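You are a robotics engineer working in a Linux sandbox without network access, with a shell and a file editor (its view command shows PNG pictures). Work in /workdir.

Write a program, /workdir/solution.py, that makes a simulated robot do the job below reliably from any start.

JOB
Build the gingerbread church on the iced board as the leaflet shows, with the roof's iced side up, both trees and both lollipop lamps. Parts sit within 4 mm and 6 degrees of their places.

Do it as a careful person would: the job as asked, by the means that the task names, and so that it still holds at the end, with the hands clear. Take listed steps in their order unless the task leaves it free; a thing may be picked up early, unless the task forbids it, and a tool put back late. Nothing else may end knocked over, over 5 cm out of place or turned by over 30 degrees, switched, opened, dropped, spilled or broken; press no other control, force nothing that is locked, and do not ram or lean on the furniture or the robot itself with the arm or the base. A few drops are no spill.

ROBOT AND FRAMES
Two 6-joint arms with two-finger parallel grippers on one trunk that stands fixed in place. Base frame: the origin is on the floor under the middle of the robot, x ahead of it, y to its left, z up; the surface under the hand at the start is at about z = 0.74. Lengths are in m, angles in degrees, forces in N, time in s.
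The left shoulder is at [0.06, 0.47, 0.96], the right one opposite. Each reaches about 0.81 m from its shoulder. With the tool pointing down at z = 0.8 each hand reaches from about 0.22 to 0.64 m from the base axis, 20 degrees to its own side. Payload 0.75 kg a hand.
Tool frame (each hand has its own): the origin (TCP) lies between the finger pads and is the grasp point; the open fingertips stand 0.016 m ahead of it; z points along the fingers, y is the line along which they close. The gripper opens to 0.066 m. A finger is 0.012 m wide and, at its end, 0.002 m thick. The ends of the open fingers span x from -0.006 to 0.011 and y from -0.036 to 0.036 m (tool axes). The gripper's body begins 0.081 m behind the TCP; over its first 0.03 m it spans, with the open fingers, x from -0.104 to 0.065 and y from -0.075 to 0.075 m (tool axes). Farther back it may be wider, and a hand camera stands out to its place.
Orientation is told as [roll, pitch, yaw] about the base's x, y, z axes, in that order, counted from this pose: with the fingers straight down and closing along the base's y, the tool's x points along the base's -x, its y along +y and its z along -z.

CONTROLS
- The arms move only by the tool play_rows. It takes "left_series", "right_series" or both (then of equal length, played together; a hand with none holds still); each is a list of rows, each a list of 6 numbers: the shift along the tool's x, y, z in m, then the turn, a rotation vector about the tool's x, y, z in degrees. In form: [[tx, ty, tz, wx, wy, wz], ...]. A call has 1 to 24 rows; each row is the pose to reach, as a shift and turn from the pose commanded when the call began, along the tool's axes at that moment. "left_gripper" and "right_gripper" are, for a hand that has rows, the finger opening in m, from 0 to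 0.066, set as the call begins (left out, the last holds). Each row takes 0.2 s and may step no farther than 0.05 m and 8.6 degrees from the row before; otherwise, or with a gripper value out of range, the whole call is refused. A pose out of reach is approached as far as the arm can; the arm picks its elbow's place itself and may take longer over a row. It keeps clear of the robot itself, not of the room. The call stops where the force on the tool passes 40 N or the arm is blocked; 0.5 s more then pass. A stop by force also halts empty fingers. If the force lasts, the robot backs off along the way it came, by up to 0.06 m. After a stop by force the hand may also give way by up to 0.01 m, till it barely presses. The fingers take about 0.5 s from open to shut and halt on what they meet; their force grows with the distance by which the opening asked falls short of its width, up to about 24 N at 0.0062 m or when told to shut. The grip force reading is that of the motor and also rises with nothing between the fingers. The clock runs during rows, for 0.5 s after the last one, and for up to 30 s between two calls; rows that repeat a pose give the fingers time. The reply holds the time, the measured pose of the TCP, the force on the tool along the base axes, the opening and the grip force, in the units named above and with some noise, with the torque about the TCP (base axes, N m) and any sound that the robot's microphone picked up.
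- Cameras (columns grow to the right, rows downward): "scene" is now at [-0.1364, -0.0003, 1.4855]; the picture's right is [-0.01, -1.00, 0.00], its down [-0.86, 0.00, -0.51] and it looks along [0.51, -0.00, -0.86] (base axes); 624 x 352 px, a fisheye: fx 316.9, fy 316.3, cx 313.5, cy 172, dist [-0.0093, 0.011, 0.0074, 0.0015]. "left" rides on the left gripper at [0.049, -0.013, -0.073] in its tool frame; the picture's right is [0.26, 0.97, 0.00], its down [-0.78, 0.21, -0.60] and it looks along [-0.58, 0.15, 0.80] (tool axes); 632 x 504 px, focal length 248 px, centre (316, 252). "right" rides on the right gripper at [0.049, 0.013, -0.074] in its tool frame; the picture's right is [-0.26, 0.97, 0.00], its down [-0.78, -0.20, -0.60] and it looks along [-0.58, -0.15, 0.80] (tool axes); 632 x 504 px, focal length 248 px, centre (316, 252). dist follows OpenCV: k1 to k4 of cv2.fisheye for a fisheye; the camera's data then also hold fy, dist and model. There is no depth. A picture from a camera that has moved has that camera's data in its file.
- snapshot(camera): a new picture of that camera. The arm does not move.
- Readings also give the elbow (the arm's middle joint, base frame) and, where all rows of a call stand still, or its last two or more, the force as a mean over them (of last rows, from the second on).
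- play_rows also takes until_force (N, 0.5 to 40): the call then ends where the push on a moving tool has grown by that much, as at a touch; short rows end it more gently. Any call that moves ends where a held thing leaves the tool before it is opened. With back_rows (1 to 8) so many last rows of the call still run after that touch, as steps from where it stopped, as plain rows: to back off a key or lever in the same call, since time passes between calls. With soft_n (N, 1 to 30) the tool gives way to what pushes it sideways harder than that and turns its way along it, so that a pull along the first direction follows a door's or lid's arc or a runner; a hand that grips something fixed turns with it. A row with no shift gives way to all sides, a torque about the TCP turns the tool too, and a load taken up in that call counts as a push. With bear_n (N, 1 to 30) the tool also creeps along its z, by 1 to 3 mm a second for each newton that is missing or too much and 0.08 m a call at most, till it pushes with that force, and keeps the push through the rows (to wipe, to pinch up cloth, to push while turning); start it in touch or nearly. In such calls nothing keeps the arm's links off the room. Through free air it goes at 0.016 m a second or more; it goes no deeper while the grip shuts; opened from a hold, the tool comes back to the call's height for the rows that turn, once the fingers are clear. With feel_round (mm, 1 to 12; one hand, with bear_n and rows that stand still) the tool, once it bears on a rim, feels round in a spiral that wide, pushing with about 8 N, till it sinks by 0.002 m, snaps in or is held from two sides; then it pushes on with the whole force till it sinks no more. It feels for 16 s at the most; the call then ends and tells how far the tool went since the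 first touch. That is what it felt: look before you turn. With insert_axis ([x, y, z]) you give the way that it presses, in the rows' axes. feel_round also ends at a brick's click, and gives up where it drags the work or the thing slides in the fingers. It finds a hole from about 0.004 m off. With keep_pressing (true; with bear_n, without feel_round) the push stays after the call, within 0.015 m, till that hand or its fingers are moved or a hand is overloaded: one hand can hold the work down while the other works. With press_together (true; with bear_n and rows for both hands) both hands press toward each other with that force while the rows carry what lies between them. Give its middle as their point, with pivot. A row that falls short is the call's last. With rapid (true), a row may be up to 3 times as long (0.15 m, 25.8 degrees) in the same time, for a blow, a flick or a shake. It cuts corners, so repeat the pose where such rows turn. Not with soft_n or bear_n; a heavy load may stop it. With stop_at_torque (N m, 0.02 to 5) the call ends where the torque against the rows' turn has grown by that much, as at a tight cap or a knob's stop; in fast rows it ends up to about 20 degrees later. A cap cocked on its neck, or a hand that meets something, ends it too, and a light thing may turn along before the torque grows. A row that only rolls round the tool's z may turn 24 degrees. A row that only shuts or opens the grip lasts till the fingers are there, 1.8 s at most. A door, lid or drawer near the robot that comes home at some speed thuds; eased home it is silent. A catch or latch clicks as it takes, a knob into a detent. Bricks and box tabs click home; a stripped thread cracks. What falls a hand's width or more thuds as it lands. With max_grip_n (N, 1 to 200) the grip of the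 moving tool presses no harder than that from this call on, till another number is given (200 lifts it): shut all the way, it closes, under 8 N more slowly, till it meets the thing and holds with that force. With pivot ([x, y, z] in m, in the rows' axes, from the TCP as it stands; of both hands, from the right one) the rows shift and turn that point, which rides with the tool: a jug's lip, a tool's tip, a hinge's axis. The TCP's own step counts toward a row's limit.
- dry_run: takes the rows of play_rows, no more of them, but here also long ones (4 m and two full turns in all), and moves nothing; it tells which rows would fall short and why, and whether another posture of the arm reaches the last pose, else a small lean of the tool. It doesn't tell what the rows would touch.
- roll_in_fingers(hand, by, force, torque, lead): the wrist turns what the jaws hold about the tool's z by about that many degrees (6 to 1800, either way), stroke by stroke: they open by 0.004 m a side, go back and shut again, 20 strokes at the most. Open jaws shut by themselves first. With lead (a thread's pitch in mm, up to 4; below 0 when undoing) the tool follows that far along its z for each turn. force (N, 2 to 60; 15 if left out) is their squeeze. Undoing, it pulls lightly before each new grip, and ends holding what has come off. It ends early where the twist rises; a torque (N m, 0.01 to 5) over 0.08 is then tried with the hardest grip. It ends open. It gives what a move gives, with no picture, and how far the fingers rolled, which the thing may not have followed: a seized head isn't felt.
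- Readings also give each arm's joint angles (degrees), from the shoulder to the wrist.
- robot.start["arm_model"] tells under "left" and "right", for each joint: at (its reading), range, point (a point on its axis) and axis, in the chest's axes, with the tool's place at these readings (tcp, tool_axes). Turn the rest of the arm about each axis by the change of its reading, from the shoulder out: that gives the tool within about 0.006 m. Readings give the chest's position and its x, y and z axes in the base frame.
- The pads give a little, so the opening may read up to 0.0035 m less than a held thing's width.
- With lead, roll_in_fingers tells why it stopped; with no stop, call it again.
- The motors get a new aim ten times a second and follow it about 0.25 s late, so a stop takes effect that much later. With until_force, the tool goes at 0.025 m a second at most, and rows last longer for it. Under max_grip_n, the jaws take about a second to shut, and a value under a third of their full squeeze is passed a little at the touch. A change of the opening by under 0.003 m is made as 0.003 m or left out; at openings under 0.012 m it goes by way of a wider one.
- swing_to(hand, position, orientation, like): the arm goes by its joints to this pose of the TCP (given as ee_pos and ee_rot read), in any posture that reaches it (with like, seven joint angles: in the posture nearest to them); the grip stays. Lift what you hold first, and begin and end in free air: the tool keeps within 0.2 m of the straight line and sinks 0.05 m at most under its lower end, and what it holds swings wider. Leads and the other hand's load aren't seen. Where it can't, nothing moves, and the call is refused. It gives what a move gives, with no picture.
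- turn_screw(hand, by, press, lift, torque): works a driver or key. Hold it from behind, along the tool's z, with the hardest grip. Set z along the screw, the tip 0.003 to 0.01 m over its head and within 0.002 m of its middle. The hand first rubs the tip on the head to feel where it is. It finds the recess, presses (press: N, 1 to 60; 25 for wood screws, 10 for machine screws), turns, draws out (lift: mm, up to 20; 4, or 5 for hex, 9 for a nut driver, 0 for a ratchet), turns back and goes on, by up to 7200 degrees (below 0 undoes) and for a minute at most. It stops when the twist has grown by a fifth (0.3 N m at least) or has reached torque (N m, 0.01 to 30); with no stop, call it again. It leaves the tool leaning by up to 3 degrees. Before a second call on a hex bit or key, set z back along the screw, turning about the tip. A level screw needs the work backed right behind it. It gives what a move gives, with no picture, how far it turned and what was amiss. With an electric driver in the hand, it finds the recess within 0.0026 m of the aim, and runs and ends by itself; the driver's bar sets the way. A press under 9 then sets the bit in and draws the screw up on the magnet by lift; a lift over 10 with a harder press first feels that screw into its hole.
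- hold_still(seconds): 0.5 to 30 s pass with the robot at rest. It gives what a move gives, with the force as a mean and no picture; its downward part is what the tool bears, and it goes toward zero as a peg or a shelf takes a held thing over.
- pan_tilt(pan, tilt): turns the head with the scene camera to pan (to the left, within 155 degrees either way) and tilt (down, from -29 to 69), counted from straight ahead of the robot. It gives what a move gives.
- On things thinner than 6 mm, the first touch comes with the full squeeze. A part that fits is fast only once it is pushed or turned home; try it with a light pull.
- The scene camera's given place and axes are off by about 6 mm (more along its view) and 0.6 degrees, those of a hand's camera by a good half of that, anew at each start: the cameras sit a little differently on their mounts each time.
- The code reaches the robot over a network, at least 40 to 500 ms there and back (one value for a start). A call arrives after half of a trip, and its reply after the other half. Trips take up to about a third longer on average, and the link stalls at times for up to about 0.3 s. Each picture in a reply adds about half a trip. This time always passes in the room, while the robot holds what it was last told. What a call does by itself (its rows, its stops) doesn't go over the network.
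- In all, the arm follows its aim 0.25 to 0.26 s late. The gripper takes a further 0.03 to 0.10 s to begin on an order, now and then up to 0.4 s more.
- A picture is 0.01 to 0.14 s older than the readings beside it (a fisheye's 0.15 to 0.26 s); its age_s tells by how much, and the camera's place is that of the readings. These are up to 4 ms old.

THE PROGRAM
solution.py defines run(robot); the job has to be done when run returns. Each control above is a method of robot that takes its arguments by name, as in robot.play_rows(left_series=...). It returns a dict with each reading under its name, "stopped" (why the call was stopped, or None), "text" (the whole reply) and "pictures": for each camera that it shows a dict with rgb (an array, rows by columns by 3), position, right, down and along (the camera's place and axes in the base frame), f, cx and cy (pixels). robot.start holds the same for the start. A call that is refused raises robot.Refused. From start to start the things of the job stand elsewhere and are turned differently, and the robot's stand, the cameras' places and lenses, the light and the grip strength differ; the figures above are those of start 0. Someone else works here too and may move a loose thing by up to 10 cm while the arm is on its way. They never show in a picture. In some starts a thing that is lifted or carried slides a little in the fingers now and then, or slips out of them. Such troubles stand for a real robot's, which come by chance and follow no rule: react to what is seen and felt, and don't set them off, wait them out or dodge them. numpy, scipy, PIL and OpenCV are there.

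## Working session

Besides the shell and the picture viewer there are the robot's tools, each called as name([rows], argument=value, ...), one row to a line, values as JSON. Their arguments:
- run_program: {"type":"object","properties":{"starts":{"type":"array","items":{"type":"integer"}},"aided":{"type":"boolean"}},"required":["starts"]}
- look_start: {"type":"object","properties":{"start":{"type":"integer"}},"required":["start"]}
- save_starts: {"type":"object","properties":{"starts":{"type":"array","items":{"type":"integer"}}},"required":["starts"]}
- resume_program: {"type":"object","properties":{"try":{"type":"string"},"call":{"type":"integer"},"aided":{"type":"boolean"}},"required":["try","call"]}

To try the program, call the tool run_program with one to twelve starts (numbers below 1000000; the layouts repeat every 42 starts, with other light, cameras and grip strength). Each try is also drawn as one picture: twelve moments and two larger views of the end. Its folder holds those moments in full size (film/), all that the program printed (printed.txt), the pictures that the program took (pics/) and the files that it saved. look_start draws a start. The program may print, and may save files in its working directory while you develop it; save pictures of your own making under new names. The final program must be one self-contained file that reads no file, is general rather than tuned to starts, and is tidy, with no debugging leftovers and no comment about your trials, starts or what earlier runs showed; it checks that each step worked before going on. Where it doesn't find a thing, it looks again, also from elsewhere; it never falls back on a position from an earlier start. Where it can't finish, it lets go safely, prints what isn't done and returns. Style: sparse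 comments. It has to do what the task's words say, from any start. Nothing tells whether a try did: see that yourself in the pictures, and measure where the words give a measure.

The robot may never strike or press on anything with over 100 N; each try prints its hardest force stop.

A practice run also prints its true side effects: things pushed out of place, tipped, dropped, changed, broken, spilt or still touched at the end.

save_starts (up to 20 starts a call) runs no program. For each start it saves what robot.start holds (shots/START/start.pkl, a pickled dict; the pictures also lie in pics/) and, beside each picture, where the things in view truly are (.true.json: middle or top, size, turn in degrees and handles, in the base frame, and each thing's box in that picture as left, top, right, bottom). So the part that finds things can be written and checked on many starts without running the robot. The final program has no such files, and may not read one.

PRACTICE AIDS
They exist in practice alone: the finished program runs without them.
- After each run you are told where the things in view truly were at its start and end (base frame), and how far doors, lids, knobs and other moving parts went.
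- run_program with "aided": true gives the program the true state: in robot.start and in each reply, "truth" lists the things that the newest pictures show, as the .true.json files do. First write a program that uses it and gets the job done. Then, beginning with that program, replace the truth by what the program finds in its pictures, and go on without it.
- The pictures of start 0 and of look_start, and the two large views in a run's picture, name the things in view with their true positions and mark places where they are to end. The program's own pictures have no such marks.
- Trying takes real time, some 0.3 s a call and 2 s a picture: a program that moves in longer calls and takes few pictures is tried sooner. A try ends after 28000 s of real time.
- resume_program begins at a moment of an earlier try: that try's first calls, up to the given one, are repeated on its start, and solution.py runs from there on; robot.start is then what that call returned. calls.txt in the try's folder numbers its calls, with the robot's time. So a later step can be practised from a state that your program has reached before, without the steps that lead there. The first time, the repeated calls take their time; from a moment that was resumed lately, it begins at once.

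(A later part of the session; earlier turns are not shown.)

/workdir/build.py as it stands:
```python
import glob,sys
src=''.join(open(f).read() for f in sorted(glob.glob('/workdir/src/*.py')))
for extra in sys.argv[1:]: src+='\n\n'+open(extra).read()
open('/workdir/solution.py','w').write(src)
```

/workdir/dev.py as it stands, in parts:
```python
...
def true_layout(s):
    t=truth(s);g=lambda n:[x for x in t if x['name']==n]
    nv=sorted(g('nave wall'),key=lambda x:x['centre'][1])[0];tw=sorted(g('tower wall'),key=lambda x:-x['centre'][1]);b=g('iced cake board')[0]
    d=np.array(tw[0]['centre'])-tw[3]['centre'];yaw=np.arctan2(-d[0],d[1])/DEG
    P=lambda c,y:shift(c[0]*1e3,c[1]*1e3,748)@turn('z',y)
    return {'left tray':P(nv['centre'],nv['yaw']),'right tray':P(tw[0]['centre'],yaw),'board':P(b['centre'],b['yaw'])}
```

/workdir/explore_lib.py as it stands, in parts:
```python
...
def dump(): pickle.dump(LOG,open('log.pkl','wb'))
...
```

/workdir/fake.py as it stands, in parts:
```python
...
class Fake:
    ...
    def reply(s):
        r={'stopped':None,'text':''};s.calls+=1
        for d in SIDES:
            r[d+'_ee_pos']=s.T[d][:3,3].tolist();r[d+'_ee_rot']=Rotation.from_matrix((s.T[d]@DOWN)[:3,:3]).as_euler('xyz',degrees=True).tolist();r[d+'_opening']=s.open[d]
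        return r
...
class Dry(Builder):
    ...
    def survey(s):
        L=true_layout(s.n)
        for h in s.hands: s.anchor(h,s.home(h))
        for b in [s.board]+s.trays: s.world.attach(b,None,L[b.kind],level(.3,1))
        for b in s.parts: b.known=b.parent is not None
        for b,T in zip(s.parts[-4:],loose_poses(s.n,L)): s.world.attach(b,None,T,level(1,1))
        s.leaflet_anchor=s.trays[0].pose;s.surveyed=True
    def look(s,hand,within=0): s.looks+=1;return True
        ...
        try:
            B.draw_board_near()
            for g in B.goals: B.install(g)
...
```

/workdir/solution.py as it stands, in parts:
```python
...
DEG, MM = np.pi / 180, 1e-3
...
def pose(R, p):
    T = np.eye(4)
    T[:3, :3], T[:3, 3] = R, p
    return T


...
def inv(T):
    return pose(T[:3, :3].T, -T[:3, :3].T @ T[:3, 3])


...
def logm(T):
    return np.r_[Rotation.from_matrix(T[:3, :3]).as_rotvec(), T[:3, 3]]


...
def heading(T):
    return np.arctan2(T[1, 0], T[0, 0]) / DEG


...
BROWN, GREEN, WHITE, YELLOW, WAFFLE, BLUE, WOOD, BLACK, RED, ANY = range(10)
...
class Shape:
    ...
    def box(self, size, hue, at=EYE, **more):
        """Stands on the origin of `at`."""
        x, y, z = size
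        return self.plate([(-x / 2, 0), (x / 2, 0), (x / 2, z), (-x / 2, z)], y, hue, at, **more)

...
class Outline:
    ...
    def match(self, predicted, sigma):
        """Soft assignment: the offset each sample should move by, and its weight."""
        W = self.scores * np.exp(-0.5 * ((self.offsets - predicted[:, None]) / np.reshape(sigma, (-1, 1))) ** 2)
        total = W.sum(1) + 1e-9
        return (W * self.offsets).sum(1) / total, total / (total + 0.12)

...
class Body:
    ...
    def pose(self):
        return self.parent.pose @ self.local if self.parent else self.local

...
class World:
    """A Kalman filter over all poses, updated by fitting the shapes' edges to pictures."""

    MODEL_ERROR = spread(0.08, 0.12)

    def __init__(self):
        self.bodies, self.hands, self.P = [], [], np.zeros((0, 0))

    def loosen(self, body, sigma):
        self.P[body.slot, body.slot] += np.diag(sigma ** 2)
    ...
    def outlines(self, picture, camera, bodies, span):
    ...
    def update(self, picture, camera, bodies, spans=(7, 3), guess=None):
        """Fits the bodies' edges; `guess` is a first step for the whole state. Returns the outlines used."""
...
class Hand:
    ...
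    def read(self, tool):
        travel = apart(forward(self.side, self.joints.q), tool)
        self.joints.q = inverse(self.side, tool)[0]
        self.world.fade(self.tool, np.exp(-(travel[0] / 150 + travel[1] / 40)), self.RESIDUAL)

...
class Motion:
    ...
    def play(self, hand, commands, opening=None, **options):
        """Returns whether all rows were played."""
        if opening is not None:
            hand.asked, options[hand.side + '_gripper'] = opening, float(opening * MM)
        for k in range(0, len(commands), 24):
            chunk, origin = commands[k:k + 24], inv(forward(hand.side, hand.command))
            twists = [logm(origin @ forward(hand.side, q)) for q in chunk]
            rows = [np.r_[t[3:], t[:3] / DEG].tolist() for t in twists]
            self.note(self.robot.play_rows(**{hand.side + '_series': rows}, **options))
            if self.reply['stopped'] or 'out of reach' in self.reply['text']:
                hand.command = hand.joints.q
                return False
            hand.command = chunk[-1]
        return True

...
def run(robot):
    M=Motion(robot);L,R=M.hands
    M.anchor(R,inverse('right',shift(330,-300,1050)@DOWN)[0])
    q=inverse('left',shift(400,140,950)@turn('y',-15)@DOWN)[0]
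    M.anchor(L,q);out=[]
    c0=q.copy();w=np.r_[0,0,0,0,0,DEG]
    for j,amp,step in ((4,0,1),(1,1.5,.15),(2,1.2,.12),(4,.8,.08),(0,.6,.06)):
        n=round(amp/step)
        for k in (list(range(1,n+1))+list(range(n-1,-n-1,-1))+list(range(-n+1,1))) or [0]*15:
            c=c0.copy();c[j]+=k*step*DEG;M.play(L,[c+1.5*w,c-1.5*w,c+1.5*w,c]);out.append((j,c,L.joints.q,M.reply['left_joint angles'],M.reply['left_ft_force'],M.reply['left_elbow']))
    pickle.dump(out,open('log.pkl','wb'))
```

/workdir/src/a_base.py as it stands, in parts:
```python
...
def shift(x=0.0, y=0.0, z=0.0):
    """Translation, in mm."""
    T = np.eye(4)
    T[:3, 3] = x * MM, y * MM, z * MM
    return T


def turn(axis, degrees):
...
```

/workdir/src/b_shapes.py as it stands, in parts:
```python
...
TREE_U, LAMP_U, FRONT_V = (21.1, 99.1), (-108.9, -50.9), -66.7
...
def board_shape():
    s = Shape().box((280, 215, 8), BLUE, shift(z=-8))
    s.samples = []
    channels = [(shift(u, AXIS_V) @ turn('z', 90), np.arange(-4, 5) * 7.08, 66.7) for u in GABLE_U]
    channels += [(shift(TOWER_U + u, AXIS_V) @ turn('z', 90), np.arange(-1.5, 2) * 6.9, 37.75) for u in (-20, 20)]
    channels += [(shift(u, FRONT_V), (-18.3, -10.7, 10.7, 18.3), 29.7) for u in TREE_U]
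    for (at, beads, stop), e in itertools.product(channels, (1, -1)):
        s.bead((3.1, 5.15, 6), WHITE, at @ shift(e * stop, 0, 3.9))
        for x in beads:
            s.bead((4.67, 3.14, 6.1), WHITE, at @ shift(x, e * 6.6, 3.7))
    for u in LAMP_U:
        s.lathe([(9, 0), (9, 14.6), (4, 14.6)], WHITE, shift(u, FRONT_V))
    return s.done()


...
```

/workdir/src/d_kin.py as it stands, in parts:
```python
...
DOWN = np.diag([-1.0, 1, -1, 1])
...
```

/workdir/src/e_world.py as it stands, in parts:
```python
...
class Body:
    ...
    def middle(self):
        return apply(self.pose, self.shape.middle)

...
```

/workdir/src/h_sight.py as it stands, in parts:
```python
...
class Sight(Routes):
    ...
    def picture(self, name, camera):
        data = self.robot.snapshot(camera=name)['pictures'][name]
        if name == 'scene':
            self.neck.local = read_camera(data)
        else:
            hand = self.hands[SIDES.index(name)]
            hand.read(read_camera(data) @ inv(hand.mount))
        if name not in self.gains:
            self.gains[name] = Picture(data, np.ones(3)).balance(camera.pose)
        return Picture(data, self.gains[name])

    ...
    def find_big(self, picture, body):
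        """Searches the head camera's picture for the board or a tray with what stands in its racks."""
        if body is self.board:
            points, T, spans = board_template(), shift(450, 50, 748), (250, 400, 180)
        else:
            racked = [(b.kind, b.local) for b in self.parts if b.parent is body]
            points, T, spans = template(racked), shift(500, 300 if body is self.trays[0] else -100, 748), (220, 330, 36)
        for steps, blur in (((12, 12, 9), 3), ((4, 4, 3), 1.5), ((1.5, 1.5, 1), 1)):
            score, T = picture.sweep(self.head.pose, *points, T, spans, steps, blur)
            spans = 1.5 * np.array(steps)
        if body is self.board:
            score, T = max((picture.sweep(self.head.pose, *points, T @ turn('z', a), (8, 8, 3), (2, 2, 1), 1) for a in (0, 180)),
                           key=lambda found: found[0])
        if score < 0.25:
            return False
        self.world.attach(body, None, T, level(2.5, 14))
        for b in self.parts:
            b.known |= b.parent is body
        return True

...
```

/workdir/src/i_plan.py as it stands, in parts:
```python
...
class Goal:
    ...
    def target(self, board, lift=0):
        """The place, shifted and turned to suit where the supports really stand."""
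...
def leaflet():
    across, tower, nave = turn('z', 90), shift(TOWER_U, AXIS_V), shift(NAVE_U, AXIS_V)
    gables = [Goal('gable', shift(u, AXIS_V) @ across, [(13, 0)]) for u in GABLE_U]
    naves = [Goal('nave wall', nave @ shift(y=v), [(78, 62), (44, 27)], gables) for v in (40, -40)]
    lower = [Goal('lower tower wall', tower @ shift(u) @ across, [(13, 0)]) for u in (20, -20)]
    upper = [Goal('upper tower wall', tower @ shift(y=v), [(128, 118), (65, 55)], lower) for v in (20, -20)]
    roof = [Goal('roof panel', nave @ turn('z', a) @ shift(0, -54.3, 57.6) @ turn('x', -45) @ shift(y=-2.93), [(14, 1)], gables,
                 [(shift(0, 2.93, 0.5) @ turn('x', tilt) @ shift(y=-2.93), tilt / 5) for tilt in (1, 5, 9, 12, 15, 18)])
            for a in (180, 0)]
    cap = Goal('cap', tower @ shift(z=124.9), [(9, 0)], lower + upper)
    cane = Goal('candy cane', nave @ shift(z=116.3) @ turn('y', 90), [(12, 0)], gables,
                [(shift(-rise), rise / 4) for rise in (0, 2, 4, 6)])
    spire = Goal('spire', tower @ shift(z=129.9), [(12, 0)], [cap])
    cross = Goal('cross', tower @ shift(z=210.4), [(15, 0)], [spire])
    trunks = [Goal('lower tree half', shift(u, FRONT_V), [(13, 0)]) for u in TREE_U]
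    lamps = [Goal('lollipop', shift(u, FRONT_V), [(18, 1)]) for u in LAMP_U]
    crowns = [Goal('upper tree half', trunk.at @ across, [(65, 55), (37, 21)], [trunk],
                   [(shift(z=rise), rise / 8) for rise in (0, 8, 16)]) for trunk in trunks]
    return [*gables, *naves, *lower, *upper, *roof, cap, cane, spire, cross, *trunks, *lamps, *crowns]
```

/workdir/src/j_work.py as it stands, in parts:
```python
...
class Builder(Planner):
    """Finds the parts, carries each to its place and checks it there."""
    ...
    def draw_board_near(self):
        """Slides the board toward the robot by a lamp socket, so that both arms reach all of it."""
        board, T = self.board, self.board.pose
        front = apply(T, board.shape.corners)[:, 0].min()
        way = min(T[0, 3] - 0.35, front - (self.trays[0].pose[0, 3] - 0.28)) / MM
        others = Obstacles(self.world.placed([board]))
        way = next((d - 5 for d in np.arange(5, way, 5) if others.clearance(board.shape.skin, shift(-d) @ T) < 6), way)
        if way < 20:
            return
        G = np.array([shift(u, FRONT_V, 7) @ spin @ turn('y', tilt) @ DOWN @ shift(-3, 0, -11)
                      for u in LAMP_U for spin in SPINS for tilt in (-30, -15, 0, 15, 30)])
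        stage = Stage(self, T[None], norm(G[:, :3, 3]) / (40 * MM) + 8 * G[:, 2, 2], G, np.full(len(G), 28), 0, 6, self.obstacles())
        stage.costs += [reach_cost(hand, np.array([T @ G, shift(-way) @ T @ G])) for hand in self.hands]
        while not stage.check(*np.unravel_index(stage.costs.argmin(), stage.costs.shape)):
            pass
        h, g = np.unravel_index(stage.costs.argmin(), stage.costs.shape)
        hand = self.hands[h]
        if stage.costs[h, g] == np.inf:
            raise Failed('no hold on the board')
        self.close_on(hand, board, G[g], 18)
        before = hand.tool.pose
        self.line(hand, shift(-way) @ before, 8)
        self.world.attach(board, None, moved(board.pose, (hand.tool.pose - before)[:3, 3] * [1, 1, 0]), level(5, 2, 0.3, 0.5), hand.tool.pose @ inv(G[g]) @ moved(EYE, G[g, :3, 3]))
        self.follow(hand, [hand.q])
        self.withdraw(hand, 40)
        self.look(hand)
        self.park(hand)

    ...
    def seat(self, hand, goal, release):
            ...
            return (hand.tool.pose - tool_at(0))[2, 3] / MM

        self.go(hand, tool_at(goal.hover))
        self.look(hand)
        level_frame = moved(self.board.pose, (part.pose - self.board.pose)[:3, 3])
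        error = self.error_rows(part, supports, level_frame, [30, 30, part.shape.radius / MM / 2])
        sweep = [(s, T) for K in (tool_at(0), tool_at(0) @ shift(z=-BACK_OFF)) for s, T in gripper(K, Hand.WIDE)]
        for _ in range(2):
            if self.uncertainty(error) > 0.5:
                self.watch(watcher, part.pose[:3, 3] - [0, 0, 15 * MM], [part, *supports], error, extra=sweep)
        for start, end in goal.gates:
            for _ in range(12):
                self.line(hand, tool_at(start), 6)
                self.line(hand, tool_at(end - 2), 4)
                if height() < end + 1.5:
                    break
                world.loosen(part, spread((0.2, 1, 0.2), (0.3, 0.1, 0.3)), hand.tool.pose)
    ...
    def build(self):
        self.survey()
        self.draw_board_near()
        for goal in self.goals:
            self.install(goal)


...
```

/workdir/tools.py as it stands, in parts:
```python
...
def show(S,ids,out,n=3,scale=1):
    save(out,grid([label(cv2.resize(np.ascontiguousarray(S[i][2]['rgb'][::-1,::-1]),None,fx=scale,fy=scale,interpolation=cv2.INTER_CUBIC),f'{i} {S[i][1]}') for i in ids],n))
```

```bash
cd /workdir && cat > dbg.py <<'E'
import pickle, time, traceback, base64, zlib, sys
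LOG = open('log.txt', 'w')
STOP_AFTER, STATE, SKIP = 99, None, ()
#OPTIONS
np.set_printoptions(suppress=True, linewidth=220, precision=2)


class Tap:
    def __init__(s, robot):
        s.robot, s.start, s.Refused, s.n, s.truth, s.clock, s.t0 = robot, robot.start, robot.Refused, 0, [], 0, time.time()

    def __getattr__(s, name):
        def call(**k):
            s.n += 1
            r = getattr(s.robot, name)(**k)
            s.truth, s.clock = r.get('truth', s.truth) if name == 'snapshot' else s.truth, r.get('clock', s.clock)
            if r['stopped'] or 'sound' in r or 'out of reach' in r['text']:
                say('!!', name, r['stopped'], r.get('sound'), r['text'][:160].replace('\n', ' | '))
            return r
        return call


def say(*a):
    print('%4d %5.0f %4.0f' % (TAP.n, TAP.clock, time.time() - TAP.t0), *a, file=LOG, flush=True)


def six(T):
    d = logm(T)
    return '[%5.1f %5.1f %5.1f mm %5.1f %5.1f %5.1f deg]' % (*d[3:] / MM, *d[:3] / DEG)


def traced(name, show):
    inner = getattr(Builder, name)

    def outer(s, *a, **k):
        t = time.time()
        try:
            r = inner(s, *a, **k)
        except Failed as e:
            say('FAILED in', name, e)
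            raise
        text = show(s, r, *a, **k)
        if text:
            say(name, text, '(%.1fs)' % (time.time() - t) if time.time() - t > 4 else '')
        return r
    setattr(Builder, name, outer)


def show_look(s, picture, hand, *a, **k):
    seen = [b for b in s.things if b.seen]
    found = s.world.outlines(picture, hand.camera, seen, 3)
    im = cv2.resize(np.clip(picture.rgb, 0, 255).astype(np.uint8), None, fx=2, fy=2, interpolation=cv2.INTER_CUBIC)
    for o in found.values():
        for p, w in zip(o.pixels, o.match(np.zeros(len(o.hue)), 0.9)[1]):
            cv2.circle(im, tuple(((p * 2 + .5) * 16).round().astype(int)), 14, (0, 255, 255) if w > .4 else (255, 0, 255), -1, cv2.LINE_AA, 4)
    cv2.imwrite('v%04d.jpg' % TAP.n, im[::-1, ::-1, ::-1], [cv2.IMWRITE_JPEG_QUALITY, 80])
    short = lambda b: ''.join(w[:2] for w in b.kind.split()) + str(s.things.index(b))
    return hand.side[0] + ' ' + ' '.join('%s:%.0f/%d' % (short(b), 100 * b.fit, b.seen) for b in seen)


def true_error(s, b):
    d = [np.array(t['centre']) - b.middle for t in TAP.truth if t['name'].split()[-1] == b.kind.split()[-1]]
    return min(d, key=norm) / MM if d else None


def checkpoint(s):
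    W, ix = s.world, lambda b: None if b is None else s.world.bodies.index(b)
    state = dict(n=TAP.n, P=W.P, bodies=[(ix(b.parent), b.local, b.known) for b in W.bodies], parts=[ix(g.part) for g in s.goals],
                 hands=[({k: v for k, v in vars(h).items() if isinstance(v, (np.ndarray, int, float))}, ix(h.held), h.joints.q) for h in s.hands],
                 own={k: v for k, v in vars(s).items() if k in ('gains', 'leaflet_anchor', 'surveyed')},
                 start={**{k: v for k, v in TAP.start.items() if '_ee_' in k}, 'pictures': {c: {**p, 'rgb': p['rgb'].shape} if not isinstance(p['rgb'], tuple) else p for c, p in TAP.start['pictures'].items()}})
    for p in state['start']['pictures'].values():
        p['rgb'] = p['rgb'] if isinstance(p['rgb'], tuple) else p['rgb'].shape
    pickle.dump(state, open('state%04d.pkl' % TAP.n, 'wb'))
    say('checkpoint', TAP.n)


def restore(s, state):
    W = s.world
    W.P, TAP.n = state['P'], state['n']
    for b, (parent, local, known) in zip(W.bodies, state['bodies']):
        b.parent, b.local, b.known = None if parent is None else W.bodies[parent], local, known
    for g, k in zip(s.goals, state['parts']):
        g.part = None if k is None else W.bodies[k]
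    for h, (values, held, q) in zip(s.hands, state['hands']):
        vars(h).update(values)
        h.held, h.joints.q = None if held is None else W.bodies[held], q
    vars(s).update(state['own'])


def show_line(s, ok, hand, T, *a, **k):
    e = pose((hand.tool.pose @ inv(T))[:3, :3], (hand.tool.pose - T)[:3, 3])
    extra = ''
    if hand.held and getattr(s, 'now', None):
        goal, release = s.now
        want = goal.target(s.board, 0)
        got = hand.held.pose @ inv(release)
        B = s.board.pose
        extra = 'part ' + six(pose(B[:3, :3].T @ got[:3, :3] @ want[:3, :3].T @ B[:3, :3], B[:3, :3].T @ (got - want)[:3, 3]))
    return '%s off %s f %s %s' % (hand.side[0], six(e), np.array(s.reply[hand.side + '_ft_force']), extra)


inner_seat, inner_install = Builder.seat, Builder.install


def seat(s, hand, goal, release):
    s.now = goal, release
    try:
        return inner_seat(s, hand, goal, release)
    finally:
        s.now = None


def install(s, goal):
    k = s.goals.index(goal)
    if k >= STOP_AFTER:
        raise SystemExit
    if k in SKIP or (goal.part and STATE and not getattr(s, 'resumed', False)):
        return
    s.resumed = True
    checkpoint(s)
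    say('=====', k, goal.kind)
    inner_install(s, goal)
    if goal.part:
        say('placed', k, goal.kind, six(inv(goal.at) @ goal.part.local), 'true-est', true_error(s, goal.part))


Builder.seat, Builder.install = seat, install
traced('look', show_look)
traced('line', show_line)
traced('grip', lambda s, r, hand, opening, *a, **k: '%s %s -> %.1f' % (hand.side[0], opening, hand.opening))
traced('hunt', lambda s, r, b, *a, **k: '%s %s %.2f %s %s' % (b.kind, b.middle.round(3) * 1000, b.fit, b.pose[:3, 2], true_error(s, b)) if r else '')
traced('plan', lambda s, r, part, goal: ' > '.join('%s %s dir %s' % (h.side[0], (G[:3, 3] / MM).round(0), G[:3, 2]) for h, G, w, at in r[0]) + ' release ' + six(r[1]))
traced('take', lambda s, r, hand, part, G, w: '%s %s' % (part.kind, six(inv(G) @ inv(part.local))))
traced('survey', lambda s, r: ' '.join('\n   %s %s %s' % (h.side, h.joints.local / DEG, six(inv(h.mount) @ h.camera.local)) for h in s.hands) + ' '.join('\n   %s %s %s' % (b.kind, b.known, b.middle.round(4) * 1000) for b in [s.board] + s.parts[-4:]))
traced('uncertainty', lambda s, r, e: '%.2f' % r)
traced('draw_board_near', lambda s, r: '%s %.1f' % (s.board.pose[:3, 3] * 1000, heading(s.board.pose)))


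def run(robot):
    global TAP
    TAP = Tap(robot)
    state = STATE and pickle.loads(zlib.decompress(base64.b64decode(STATE)))
    if state:
        TAP.start = {**state['start'], 'pictures': {c: {**p, 'rgb': np.zeros(p['rgb'], np.uint8)} for c, p in state['start']['pictures'].items()}}
    builder = Builder(TAP)
    try:
        if state:
            restore(builder, state)
            builder.survey = builder.draw_board_near = lambda: None
        builder.build()
    except SystemExit:
        pass
    except Exception:
        say(traceback.format_exc())
        print(traceback.format_exc()[-600:])
    say('end', [h.joints.local / DEG for h in builder.hands])
    print('calls', TAP.n, 'real %.0f s' % (time.time() - TAP.t0), 'cpu %.0f' % time.process_time())
E
cat > mk.py <<'E'
"""mk.py [stop=N] [state=runs/X/stateNNNN.pkl] [skip=1,2] [extra=file]: builds solution.py with the debug layer."""
import glob,sys,base64,zlib
o=dict(a.split('=') for a in sys.argv[1:]);t=''
if 'stop' in o: t+='STOP_AFTER = %s\n'%o['stop']
if 'skip' in o: t+='SKIP = (%s,)\n'%o['skip']
if 'state' in o: t+='STATE = %r\n'%base64.b64encode(zlib.compress(open(o['state'],'rb').read())).decode()
src=''.join(open(f).read() for f in sorted(glob.glob('/workdir/src/*.py')))+'\n\n'+open('/workdir/dbg.py').read().replace('#OPTIONS\n',t)
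if 'extra' in o: src+='\n\n'+open(o['extra']).read()
open('/workdir/solution.py','w').write(src);compile(src,'solution.py','exec')
E
python3 mk.py stop=4
```

```text
(no output)
```

run_program(starts=[3], aided=true)

```text
start 3: the program ran to its end; ended at 332 s after 142 calls; force stops 0; side effects: none; picture: runs/019_start3/film.png
truly, at the start (base frame, m): iced cake board middle [0.405, 0.03, 0.751], turned -90.0 degrees; gingerbread gable middle [0.46, 0.43, 0.804], turned 0.0 degrees; nave wall middle [0.46, 0.296, 0.781], turned 0.0 degrees; roof panel middle [0.29, 0.43, 0.785], turned 0.0 degrees; tower wall middle [0.506, -0.162, 0.81], turned 5.0 degrees; tower wall middle [0.517, -0.296, 0.81], turned 5.0 degrees; cookie tree half middle [0.391, -0.172, 0.779], turned 5.0 degrees; cookie tree half middle [0.402, -0.306, 0.785], turned 5.0 degrees; lollipop middle [0.267, 0.218, 0.757], turned -19.0 degrees; gingerbread gable middle [0.46, 0.364, 0.804], turned 0.0 degrees; nave wall middle [0.46, 0.23, 0.781], turned 0.0 degrees; roof panel middle [0.29, 0.364, 0.785], turned 0.0 degrees; tower wall middle [0.511, -0.228, 0.81], turned 5.0 degrees; tower wall middle [0.523, -0.362, 0.81], turned 5.0 degrees; cookie tree half middle [0.397, -0.238, 0.779], turned 5.0 degrees; cookie tree half middle [0.408, -0.371, 0.785], turned 5.0 degrees
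truly, at the end (base frame, m): iced cake board middle [0.359, 0.032, 0.751], turned -90.0 degrees; gingerbread gable middle [0.389, -0.069, 0.806], turned 179.0 degrees; nave wall middle [0.351, -0.014, 0.783], turned 90.0 degrees; roof panel middle [0.29, 0.43, 0.785], turned 0.0 degrees; tower wall middle [0.506, -0.162, 0.81], turned 5.0 degrees; tower wall middle [0.517, -0.296, 0.81], turned 5.0 degrees; cookie tree half middle [0.391, -0.172, 0.779], turned 5.0 degrees; cookie tree half middle [0.402, -0.306, 0.785], turned 5.0 degrees; lollipop middle [0.267, 0.218, 0.757], turned -19.0 degrees; gingerbread gable middle [0.39, 0.041, 0.806], turned -1.0 degrees; nave wall middle [0.431, -0.014, 0.783], turned 90.0 degrees; roof panel middle [0.29, 0.364, 0.785], turned 0.0 degrees; tower wall middle [0.511, -0.228, 0.81], turned 5.0 degrees; tower wall middle [0.523, -0.362, 0.81], turned 5.0 degrees; cookie tree half middle [0.397, -0.238, 0.779], turned 5.0 degrees; cookie tree half middle [0.408, -0.371, 0.785], turned 5.0 degrees
calls 142 real 212 s cpu 64
```

```bash
cd /workdir && cut -c1-200 runs/019_start3/log.txt
```

```text
   6    12   11 look l letr1:71/200 nawa3:82/195 nawa4:80/86 ga5:83/206 ga6:80/212 ropa7:65/100 ropa8:70/133 caca9:63/34 
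   8    17   16 look l bo0:72/214 letr1:64/329 nawa3:74/61 nawa4:80/147 ga5:79/244 ga6:79/109 ropa7:67/205 ropa8:66/186 caca9:73/133 
   8    17   17 hunt lollipop [262. 210. 749.] 0.80 [-0.32 -0.95  0.03] [4.86 8.22 7.66] 
   8    17   18 hunt lollipop [339. 213. 749.] 0.79 [ 0.17 -0.98  0.05] [-72.07   5.1    7.98] 
  10    24   22 look l letr1:64/212 ga5:72/164 ga6:81/228 ropa7:78/219 ropa8:66/222 caca9:73/96 lo21:76/116 lo22:67/21 
  12    30   25 look l bo0:71/620 lotowa10:74/207 lotrha14:71/64 
  14    36   31 look l bo0:69/574 nawa3:82/90 
  14    36   34 hunt spire [ 277. -290.  786.] 0.81 [-0.   -0.02  1.  ] None 
  16    41   36 look l bo0:67/627 lotowa10:75/209 lotrha14:72/72 
  19    51   43 look r ritr2:65/325 lotowa10:79/21 lotowa11:70/197 uptowa12:78/138 uptowa13:75/163 lotrha14:77/123 lotrha15:75/112 uptrha16:73/65 uptrha17:72/83 
  21    57   47 look r ritr2:70/351 lotowa10:76/26 lotowa11:78/46 uptowa12:75/244 uptowa13:78/198 lotrha14:69/92 lotrha15:76/59 uptrha16:74/98 uptrha17:80/147 sp20:74/89 
  21    57   48 hunt cap [ 270. -179.  759.] 0.75 [ 0.   -0.02  1.  ] None 
  23    63   53 look r bo0:69/374 ritr2:71/268 lotowa10:78/37 uptowa12:79/270 uptowa13:80/304 lotrha14:72/100 lotrha15:77/60 uptrha16:74/88 uptrha17:78/102 cr18:72/67 ca19:76/59 sp20:76/60 
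  25    67   55 look r bo0:60/709 lo22:77/58 
  27    71   58 look r bo0:68/682 ritr2:77/86 nawa3:76/120 lotowa10:81/30 lotrha14:80/48 lo21:74/78 lo22:75/47 
  29    74   60 look r bo0:60/817 nawa3:81/114 lo21:72/69 lo22:69/59 
  31    81   62 survey 
   left [ 0.82 -0.05  0.12 -3.05  0.93 -3.67] [  2.0   2.0  -1.0 mm   0.0   0.2  -0.1 deg] 
   right [-0.16  0.11  0.08 -0.75  2.3  -1.02] [  2.3   1.2  -0.3 mm   0.0   0.1   0.0 deg]
   board True [398.6  28.1 751.4] 
   cap True [ 270.9 -178.5  758.5] 
   spire True [ 278.5 -284.1  789. ] 
   lollipop True [262.6 215.3 757. ] 
   lollipop True [337.4 217.4 756.2] (62.4s)
  33    87   66 look l bo0:72/430 letr1:73/32 nawa3:79/103 lotowa10:83/88 lo22:71/94 
  34    88   67 grip l 34 -> 34.0 
  35    90   67 line l off [ -0.4  -0.4  -0.9 mm   0.0   0.1   0.2 deg] f [ 1.1 -0.5  2.2]  
  36    92   68 line l off [ -0.3   0.2  -0.1 mm  -0.0  -0.2  -0.0 deg] f [ 0.2 -1.7  2.4]  
  37    94   69 grip l 0 -> 16.9 
  38    97   71 line l off [  4.2   1.8   0.3 mm   0.1  -0.0   0.6 deg] f [ 5.6 -4.9 -1.7]  
  40    99   72 grip l 40 -> 40.0 
  41   102   73 line l off [ -1.5   0.1  -1.1 mm   0.3   0.4   0.1 deg] f [ 0.8  1.4 -4.6]  
  42   102   74 look l bo0:75/325 letr1:73/51 nawa3:76/105 lo21:75/91 lo22:74/119 
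  43   107   76 draw_board_near [353.21  30.24 748.19] -90.6 (13.3s)
  43   107   76 checkpoint 43
  43   107   76 ===== 0 gable
  43   107   78 plan l [ 3.  0. 99.] dir [-0. -0. -1.] release [  0.0   0.0   0.0 mm  -0.0   0.0 180.0 deg] 
  45   112   80 look l letr1:71/166 nawa3:78/126 nawa4:79/128 ga5:81/207 ga6:83/242 ropa8:77/22 
  46   113   80 grip l 22 -> 22.0 
  47   115   81 line l off [ -0.6  -0.9  -1.1 mm  -0.2   0.4   0.2 deg] f [ 0.5 -1.4  2.3]  
  48   117   82 line l off [ -0.3  -0.6   0.1 mm  -0.1  -0.0  -0.3 deg] f [ 0.9 -0.4  1.6]  
  49   119   83 grip l 0 -> 3.1 
  49   119   83 take gable [  0.4   0.0   0.2 mm  -0.0  -0.0  -0.0 deg] (5.4s)
  50   122   84 line l off [  0.3  -0.3  -0.6 mm  -0.1   0.1  -0.0 deg] f [ 0.5  0.  -4.1]  
  51   122   86 look l letr1:71/167 nawa3:74/188 nawa4:75/197 ga5:66/132 ga6:83/227 
  51   122   86 plan l [  3.   0. 100.] dir [ 0.01 -0.03 -1.  ] release [  0.0   0.0   0.0 mm   0.0   0.0   0.0 deg] 
  54   130   92 look l bo0:71/484 letr1:78/53 ritr2:76/69 nawa3:72/163 nawa4:80/88 ga5:64/129 lotowa10:79/89 lo22:80/108 
  54   130   92 uncertainty 1.78 
  56   136   97 look r bo0:59/577 ritr2:71/225 ga5:69/201 lotowa10:78/357 lotowa11:77/210 uptowa12:69/34 lotrha14:78/78 lotrha15:78/93 ca19:69/60 
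  56   136   97 uncertainty 0.41 
  57   139   98 line l off [ -0.0   0.6  -0.1 mm  -0.2  -0.1  -0.2 deg] f [ 0.2 -1.9  2.3] part [ -0.2   0.2  12.9 mm   0.1  -0.2  -0.2 deg] 
  58   141   99 line l off [  0.1  -0.1   3.1 mm  -0.1  -0.1  -0.1 deg] f [0.4 0.1 6.5] part [  0.3   0.3   1.1 mm   0.1  -0.1  -0.1 deg] 
  60   143  100 grip l 15 -> 14.8 
  61   146  101 line l off [ -1.0   0.7  -4.9 mm   0.4   0.3  -0.1 deg] f [-1.   0.4 -3.3]  
  62   146  102 look r bo0:61/566 ritr2:74/229 ga5:77/198 lotowa10:79/364 lotowa11:77/199 uptowa12:71/30 lotrha14:79/91 lotrha15:79/97 ca19:65/62 
  63   146  103 look l bo0:71/542 letr1:77/109 ritr2:77/77 nawa3:75/152 nawa4:82/95 ga5:70/142 lotowa10:76/45 lotrha14:65/13 lo22:80/105 
  65   156  106 placed 0 gable [  0.2   0.2   0.8 mm   0.7  -0.2  -1.0 deg] true-est [5.38 3.11 1.11]
  65   156  106 checkpoint 65
  65   156  106 ===== 1 gable
  65   156  106 plan l [ 2. -0. 94.] dir [-0.5   0.   -0.87] release [  0.0   0.0   0.0 mm  -0.0   0.0 180.0 deg] 
  67   159  108 look l letr1:74/159 nawa3:72/73 nawa4:79/176 ga6:79/227 ropa7:82/60 ropa8:64/64 
  68   161  109 grip l 22 -> 22.3 
  69   162  109 line l off [ -0.6   0.3  -3.0 mm   0.1   0.4   0.1 deg] f [ 9.2  0.6 -2. ]  
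  70   165  110 line l off [ -1.3  -0.1  -1.6 mm   0.0   0.2   0.2 deg] f [ 9.2 -1.1 -2.8]  
  71   166  111 grip l 0 -> 3.2 
  71   166  111 take gable [  0.2  -0.0   2.1 mm   0.0   0.1   0.0 deg] (4.6s)
  72   169  112 line l off [  0.1   0.5  -1.9 mm   0.2  -0.3   0.2 deg] f [-0.2 -0.7 -4.3]  
  73   169  113 look l letr1:71/190 nawa3:71/111 nawa4:77/224 ga6:74/138 ropa7:79/95 ropa8:61/74 caca9:64/30 
  73   169  114 plan l [ 2.  0. 94.] dir [-0.5  -0.02 -0.87] release [  0.0   0.0   0.0 mm  -0.0  -0.0 180.0 deg] 
  76   181  122 look l bo0:64/115 ritr2:76/264 ga5:75/216 ga6:66/128 lotowa10:75/262 lotowa11:72/116 uptowa12:74/63 lotrha14:83/86 lotrha15:79/121 uptrha16:75/97 uptrha17:73/13 cr18:77/39 
  76   181  122 uncertainty 1.70 
  78   188  127 look r bo0:55/361 ritr2:70/189 ga5:84/50 ga6:56/335 lotowa11:78/41 uptowa12:71/139 lotrha14:75/74 lotrha15:77/121 uptrha16:67/109 ca19:71/47 
  78   188  127 uncertainty 0.42 
  79   190  128 line l off [  0.1   0.4  -0.4 mm   0.2  -0.0   0.3 deg] f [-4.4  8.   0. ] part [ -0.8   0.1  12.6 mm   0.0   0.2   0.3 deg] 
  80   192  129 line l off [  1.0  -0.8   3.3 mm  -0.2  -0.4  -0.2 deg] f [  3.6 -10.4   8.6] part [  1.2   1.7   1.3 mm   0.4  -0.2  -0.2 deg] 
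  82   194  130 grip l 15 -> 15.1 
  83   197  131 line l off [  0.4   1.9  -5.1 mm   0.5   0.4   0.0 deg] f [  5.8 -14.9  -0.9]  
  84   197  133 look r bo0:63/354 ritr2:66/182 ga5:79/66 ga6:76/329 lotowa11:78/36 uptowa12:68/138 lotrha14:71/78 lotrha15:76/124 uptrha16:61/107 ca19:76/48 
  85   197  134 look l bo0:66/235 ritr2:74/299 ga5:74/245 ga6:74/226 lotowa10:75/215 lotowa11:71/121 uptowa12:68/86 lotrha14:83/107 lotrha15:70/130 uptrha16:64/90 uptrha17:67/22 
  88   211  139 placed 1 gable [  0.2  -0.6   0.9 mm  -0.4   0.1  -0.1 deg] true-est [5.18 3.26 1.12]
  88   211  139 checkpoint 88
  88   211  139 ===== 2 nave wall
  88   211  140 plan l [-2.  0. 53.] dir [-0.26 -0.   -0.97] release [  0.0   0.0   0.0 mm   0.0  -0.0 180.0 deg] 
  90   215  143 look l bo0:64/80 letr1:71/240 nawa3:73/230 nawa4:81/247 ropa7:65/68 ropa8:81/14 caca9:64/24 
  91   217  144 grip l 22 -> 22.0 
  92   219  144 line l off [ -0.1   0.7  -0.3 mm   0.0   0.2  -0.0 deg] f [0.8 0.1 1.6]  
  93   221  145 line l off [  0.6   1.1  -1.1 mm   0.1   0.5   0.3 deg] f [0.6 0.9 2.8]  
  94   223  146 grip l 0 -> 3.8 
  94   223  146 take nave wall [ -0.7  -0.0   1.1 mm   0.0   0.5   0.0 deg] (6.1s)
  95   225  148 line l off [ -0.7   0.1  -2.8 mm   0.2   0.6  -0.2 deg] f [ 0.1  0.  -4.2]  
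  96   225  149 look l bo0:72/122 letr1:70/243 nawa3:74/114 nawa4:83/161 ropa7:68/76 ropa8:81/20 caca9:66/37 
  96   225  149 plan l [-2. -0. 56.] dir [-0.25 -0.   -0.97] release [  0.0   0.0   0.0 mm   0.0   0.0 180.0 deg] 
  99   234  156 look l bo0:62/240 nawa3:72/112 ga6:74/213 ca19:67/114 
  99   234  156 uncertainty 1.08 
 102   242  163 look r bo0:72/123 ritr2:68/106 nawa3:42/186 ga5:63/205 ga6:49/189 lotowa10:80/324 lotowa11:80/162 
 102   242  163 uncertainty 0.40 
 103   243  163 line l off [ -0.2  -0.7  -2.3 mm   0.3   0.4   0.2 deg] f [  8.2 -11.1  -1.2] part [  0.4  -0.8  75.7 mm  -0.4   0.3   0.3 deg] 
 104   246  165 line l off [  0.7  -0.6   0.3 mm  -0.3  -0.1   0.5 deg] f [-0.1  0.1  1.9] part [  0.8   0.6  60.3 mm   0.1  -0.3   0.5 deg] 
 105   248  166 line l off [ -0.2  -0.4  -0.2 mm  -0.1   0.2  -0.1 deg] f [-1.2  1.8  2.1] part [  0.4  -0.5  43.8 mm  -0.2  -0.1  -0.1 deg] 
 106   250  167 line l off [  0.4  -0.8   1.5 mm  -0.2   0.1   0.0 deg] f [ 0.4 -1.1  1.3] part [  0.9   0.3  26.5 mm  -0.1  -0.2   0.1 deg] 
 107   253  169 line l off [  1.1  -1.0   2.7 mm  -0.2  -0.2   0.2 deg] f [ 0.8 -0.5  1.6] part [  1.1   1.3   1.2 mm   0.2  -0.2   0.2 deg] 
 109   255  171 grip l 15 -> 14.8 
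 110   258  172 line l off [  0.1  -0.0  -2.2 mm   0.1  -0.0  -0.4 deg] f [  8.7 -10.8  -1.4]  
 111   258  173 look r bo0:70/117 ritr2:67/104 nawa3:67/203 ga5:65/159 ga6:71/132 lotowa10:78/323 lotowa11:81/141 
 112   258  174 look l bo0:63/301 nawa3:61/186 nawa4:83/63 ga5:68/40 ga6:70/307 ca19:74/41 
 115   271  178 placed 2 nave wall [  1.0   2.1   1.2 mm   0.7  -0.2  -0.2 deg] true-est [4.6  3.38 0.97]
 115   271  178 checkpoint 115
 115   271  178 ===== 3 nave wall
 115   271  178 plan l [-2. -0. 53.] dir [-0.26  0.   -0.97] release [  0.0   0.0   0.0 mm   0.0  -0.0 180.0 deg] 
 117   275  180 look l bo0:59/11 letr1:67/250 nawa4:74/228 ropa7:70/55 ropa8:73/65 
 118   276  180 grip l 22 -> 22.0 
 119   278  181 line l off [  1.2   0.8  -0.8 mm  -0.2  -0.1   0.1 deg] f [ 1.5 -0.1  2.6]  
 120   280  182 line l off [  1.2   1.0   0.7 mm  -0.1  -0.2   0.2 deg] f [1.4 0.4 2.4]  
 121   282  183 grip l 0 -> 3.6 
 121   282  183 take nave wall [  0.0   0.0   0.3 mm  -0.0   0.2  -0.0 deg] (4.2s)
 122   285  184 line l off [  0.7  -0.5  -1.8 mm  -0.1   0.1  -0.1 deg] f [ 0.  -0.1 -4.3]  
 123   285  185 look l bo0:63/14 letr1:67/300 nawa4:73/109 ropa7:69/83 ropa8:71/74 
 123   285  185 plan l [-2. -0. 57.] dir [-0.24 -0.01 -0.97] release [  0.0   0.0   0.0 mm   0.0  -0.0 180.0 deg] 
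 126   293  190 look l bo0:58/274 nawa3:75/160 nawa4:73/111 ga6:59/233 ca19:68/59 
 126   293  190 uncertainty 1.09 
 129   302  196 look r bo0:66/163 nawa3:44/181 nawa4:57/227 ga5:65/235 ga6:71/228 
 129   302  196 uncertainty 0.34 
 130   304  197 line l off [  0.7   0.3  -2.9 mm   0.5   0.2   0.1 deg] f [ 4.9 -8.8 -1.8] part [ -0.8   0.2  75.1 mm  -0.2   0.5   0.1 deg] 
 131   306  199 line l off [ -0.0   0.4  -1.7 mm   0.3   0.2   0.2 deg] f [ 0.9 -1.6  1.9] part [ -0.8  -0.5  58.3 mm  -0.2   0.3   0.2 deg] 
 132   308  200 line l off [ -0.3   0.6  -0.7 mm   0.2   0.1  -0.1 deg] f [ 0.7 -1.7  1.8] part [ -0.8  -0.6  43.3 mm  -0.1   0.2  -0.1 deg] 
 133   311  201 line l off [ -0.3   0.8  -1.6 mm   0.3   0.2   0.1 deg] f [-0.6  0.7  2. ] part [ -1.1  -0.6  23.4 mm  -0.2   0.3   0.1 deg] 
 134   313  202 line l off [  0.3  -1.1   2.8 mm  -0.2  -0.1  -0.1 deg] f [0.2 0.4 7. ] part [  1.2   0.3   1.3 mm   0.1  -0.2  -0.1 deg] 
 136   316  204 grip l 15 -> 14.6 
 137   318  205 line l off [ -0.2   0.9  -2.6 mm  -0.0   0.3   0.2 deg] f [ 4.7 -6.1 -1.8]  
 138   318  206 look r bo0:53/115 nawa3:47/178 nawa4:62/177 ga5:65/157 ga6:63/177 
 139   318  207 look l bo0:64/314 nawa3:79/133 nawa4:70/155 ga5:60/45 ga6:60/137 caca9:64/83 lo21:86/16 lo22:76/75 
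 142   332  212 placed 3 nave wall [  0.8  -0.3   0.9 mm  -1.4   0.0   0.1 deg] true-est [5.91 2.67 1.1 ]
 142   332  212 end [array([ 0.81,  0.07, -0.02, -3.13,  0.93, -4.01]), array([-0.22,  0.25, -0.04, -0.72,  2.27, -1.11])]
```

View /workdir/runs/019_start3/film.png

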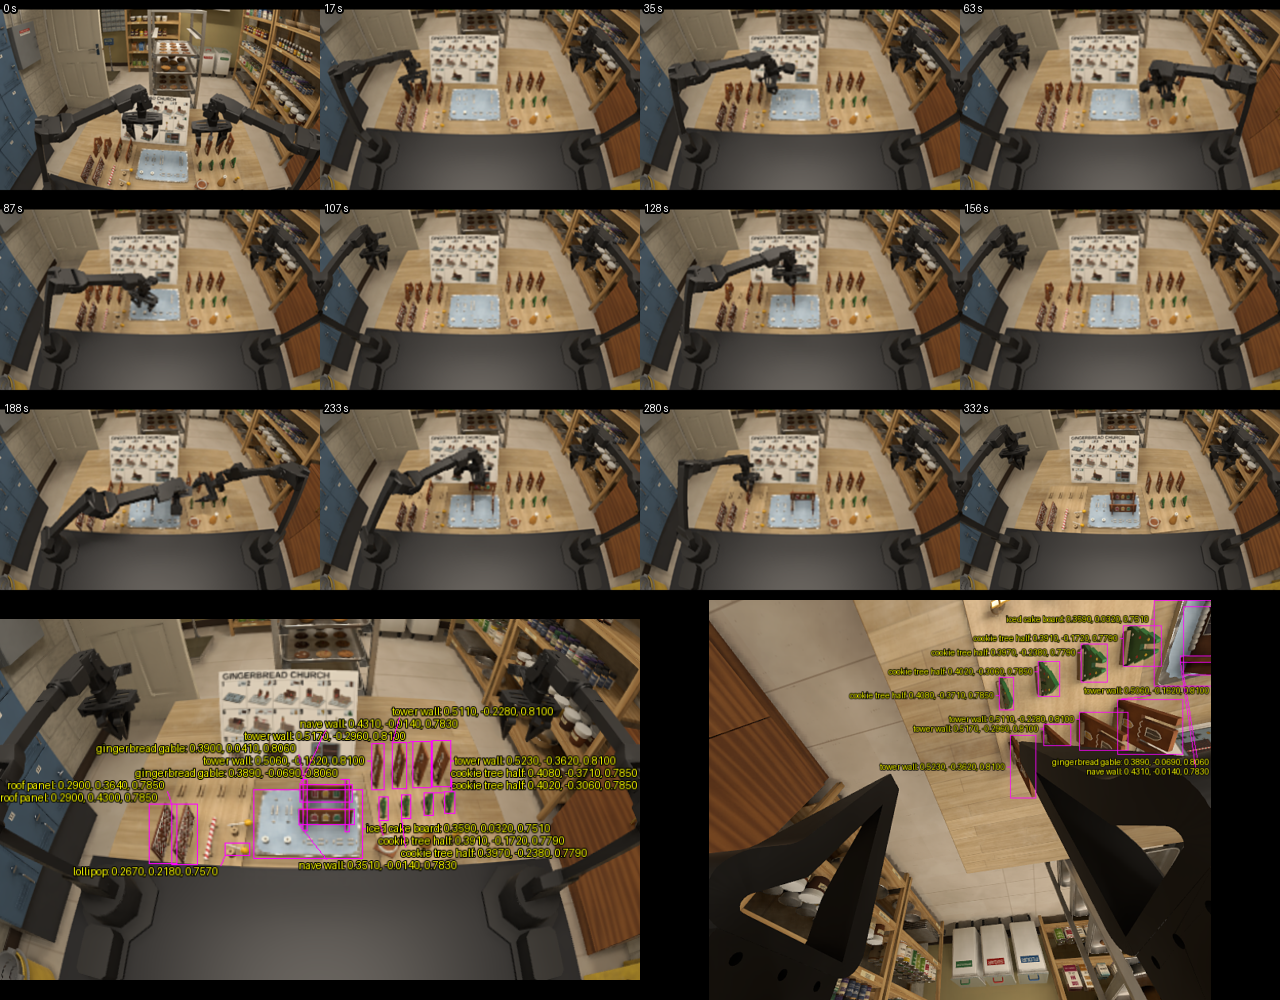

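```bash
cd /workdir && python3 - <<'E'
p='src/b_shapes.py';s=open(p).read()
s=s.replace("box((280, 215, 8), BLUE, shift(z=-8))","box((280, 215, 10), BLUE, shift(z=-10))")
s=s.replace("shift(e * stop, 0, 3.9)","shift(e * stop, 0, 1.9)").replace("shift(x, e * 6.6, 3.7)","shift(x, e * 6.6, 1.7)")
s=s.replace("[(9, 0), (9, 14.6), (4, 14.6)]","[(9, 0), (9, 12.7), (4, 12.7)]")
open(p,'w').write(s)
p='src/h_sight.py';s=open(p).read()
s=s.replace("shift(450, 50, 748)","shift(450, 50, 750)")
open(p,'w').write(s)
p='src/j_work.py';s=open(p).read()
s=s.replace("shift(u, FRONT_V, 7) @ spin @ turn('y', tilt) @ DOWN @ shift(-3, 0, -11)","shift(u, FRONT_V, 7) @ spin @ turn('y', tilt) @ DOWN @ shift(-3, 0, -12)")
open(p,'w').write(s)
p='src/i_plan.py';s=open(p).read()
s=s.replace("[(13, 0)]","[(11, 0)]").replace("[(18, 1)]","[(16, 0)]")
open(p,'w').write(s)
p='dev.py';s=open(p).read()
s=s.replace("'board':P(b['centre'],b['yaw'])","'board':shift(z=2)@P(b['centre'],b['yaw'])")
open(p,'w').write(s)
E
python3 mk.py; (python3 fake.py $(seq 0 41) > tmp/f0.txt 2>&1 &) 
```

```text
(no output)
```

run_program(starts=[3], aided=true)

```text
start 3: the program ran to its end; ended at 444 s after 189 calls; force stops 0; side effects: none; picture: runs/020_start3/film.png
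truly, at the start (base frame, m): iced cake board middle [0.405, 0.03, 0.751], turned -90.0 degrees; gingerbread gable middle [0.46, 0.43, 0.804], turned 0.0 degrees; nave wall middle [0.46, 0.296, 0.781], turned 0.0 degrees; roof panel middle [0.29, 0.43, 0.785], turned 0.0 degrees; tower wall middle [0.506, -0.162, 0.81], turned 5.0 degrees; tower wall middle [0.517, -0.296, 0.81], turned 5.0 degrees; cookie tree half middle [0.391, -0.172, 0.779], turned 5.0 degrees; cookie tree half middle [0.402, -0.306, 0.785], turned 5.0 degrees; lollipop middle [0.267, 0.218, 0.757], turned -19.0 degrees; gingerbread gable middle [0.46, 0.364, 0.804], turned 0.0 degrees; nave wall middle [0.46, 0.23, 0.781], turned 0.0 degrees; roof panel middle [0.29, 0.364, 0.785], turned 0.0 degrees; tower wall middle [0.511, -0.228, 0.81], turned 5.0 degrees; tower wall middle [0.523, -0.362, 0.81], turned 5.0 degrees; cookie tree half middle [0.397, -0.238, 0.779], turned 5.0 degrees; cookie tree half middle [0.408, -0.371, 0.785], turned 5.0 degrees
truly, at the end (base frame, m): iced cake board middle [0.361, 0.03, 0.751], turned -90.0 degrees; gingerbread gable middle [0.39, -0.071, 0.806], turned 179.0 degrees; nave wall middle [0.351, -0.016, 0.783], turned 90.0 degrees; roof panel middle [0.29, 0.43, 0.785], turned 0.0 degrees; tower wall middle [0.391, 0.085, 0.812], turned -1.0 degrees; tower wall middle [0.517, -0.296, 0.81], turned 5.0 degrees; cookie tree half middle [0.391, -0.172, 0.779], turned 5.0 degrees; cookie tree half middle [0.402, -0.306, 0.785], turned 5.0 degrees; lollipop middle [0.267, 0.218, 0.757], turned -19.0 degrees; gingerbread gable middle [0.39, 0.039, 0.806], turned -2.0 degrees; nave wall middle [0.431, -0.018, 0.783], turned 90.0 degrees; roof panel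 middle [0.29, 0.364, 0.785], turned 0.0 degrees; tower wall middle [0.577, -0.222, 0.78], turned -175.0 degrees; tower wall middle [0.523, -0.362, 0.81], turned 5.0 degrees; cookie tree half middle [0.397, -0.238, 0.779], turned 5.0 degrees; cookie tree half middle [0.408, -0.371, 0.785], turned 5.0 degrees
e: (hand, goal, release))(*self.carry(part, goal)))
                                                              ~~~~~~~~~~^^^^^^^^^^^^
  File "solution.py", line 1550, in carry
    self.take(hand, part, G, width)
    ~~~~~~~~~^^^^^^^^^^^^^^^^^^^^^^
  File "solution.py", line 1650, in outer
    r = inner(s, *a, **k)
  File "solution.py", line 1526, in take
    self.close_on(hand, part, G, width)
    ~~~~~~~~~~~~~^^^^^^^^^^^^^^^^^^^^^^
  File "solution.py", line 1523, in close_on
    raise Failed('the fingers missed the ' + body.kind)
<run_path>.Failed: the fingers missed the lower tower wall

calls 189 real 250 s cpu 62
```

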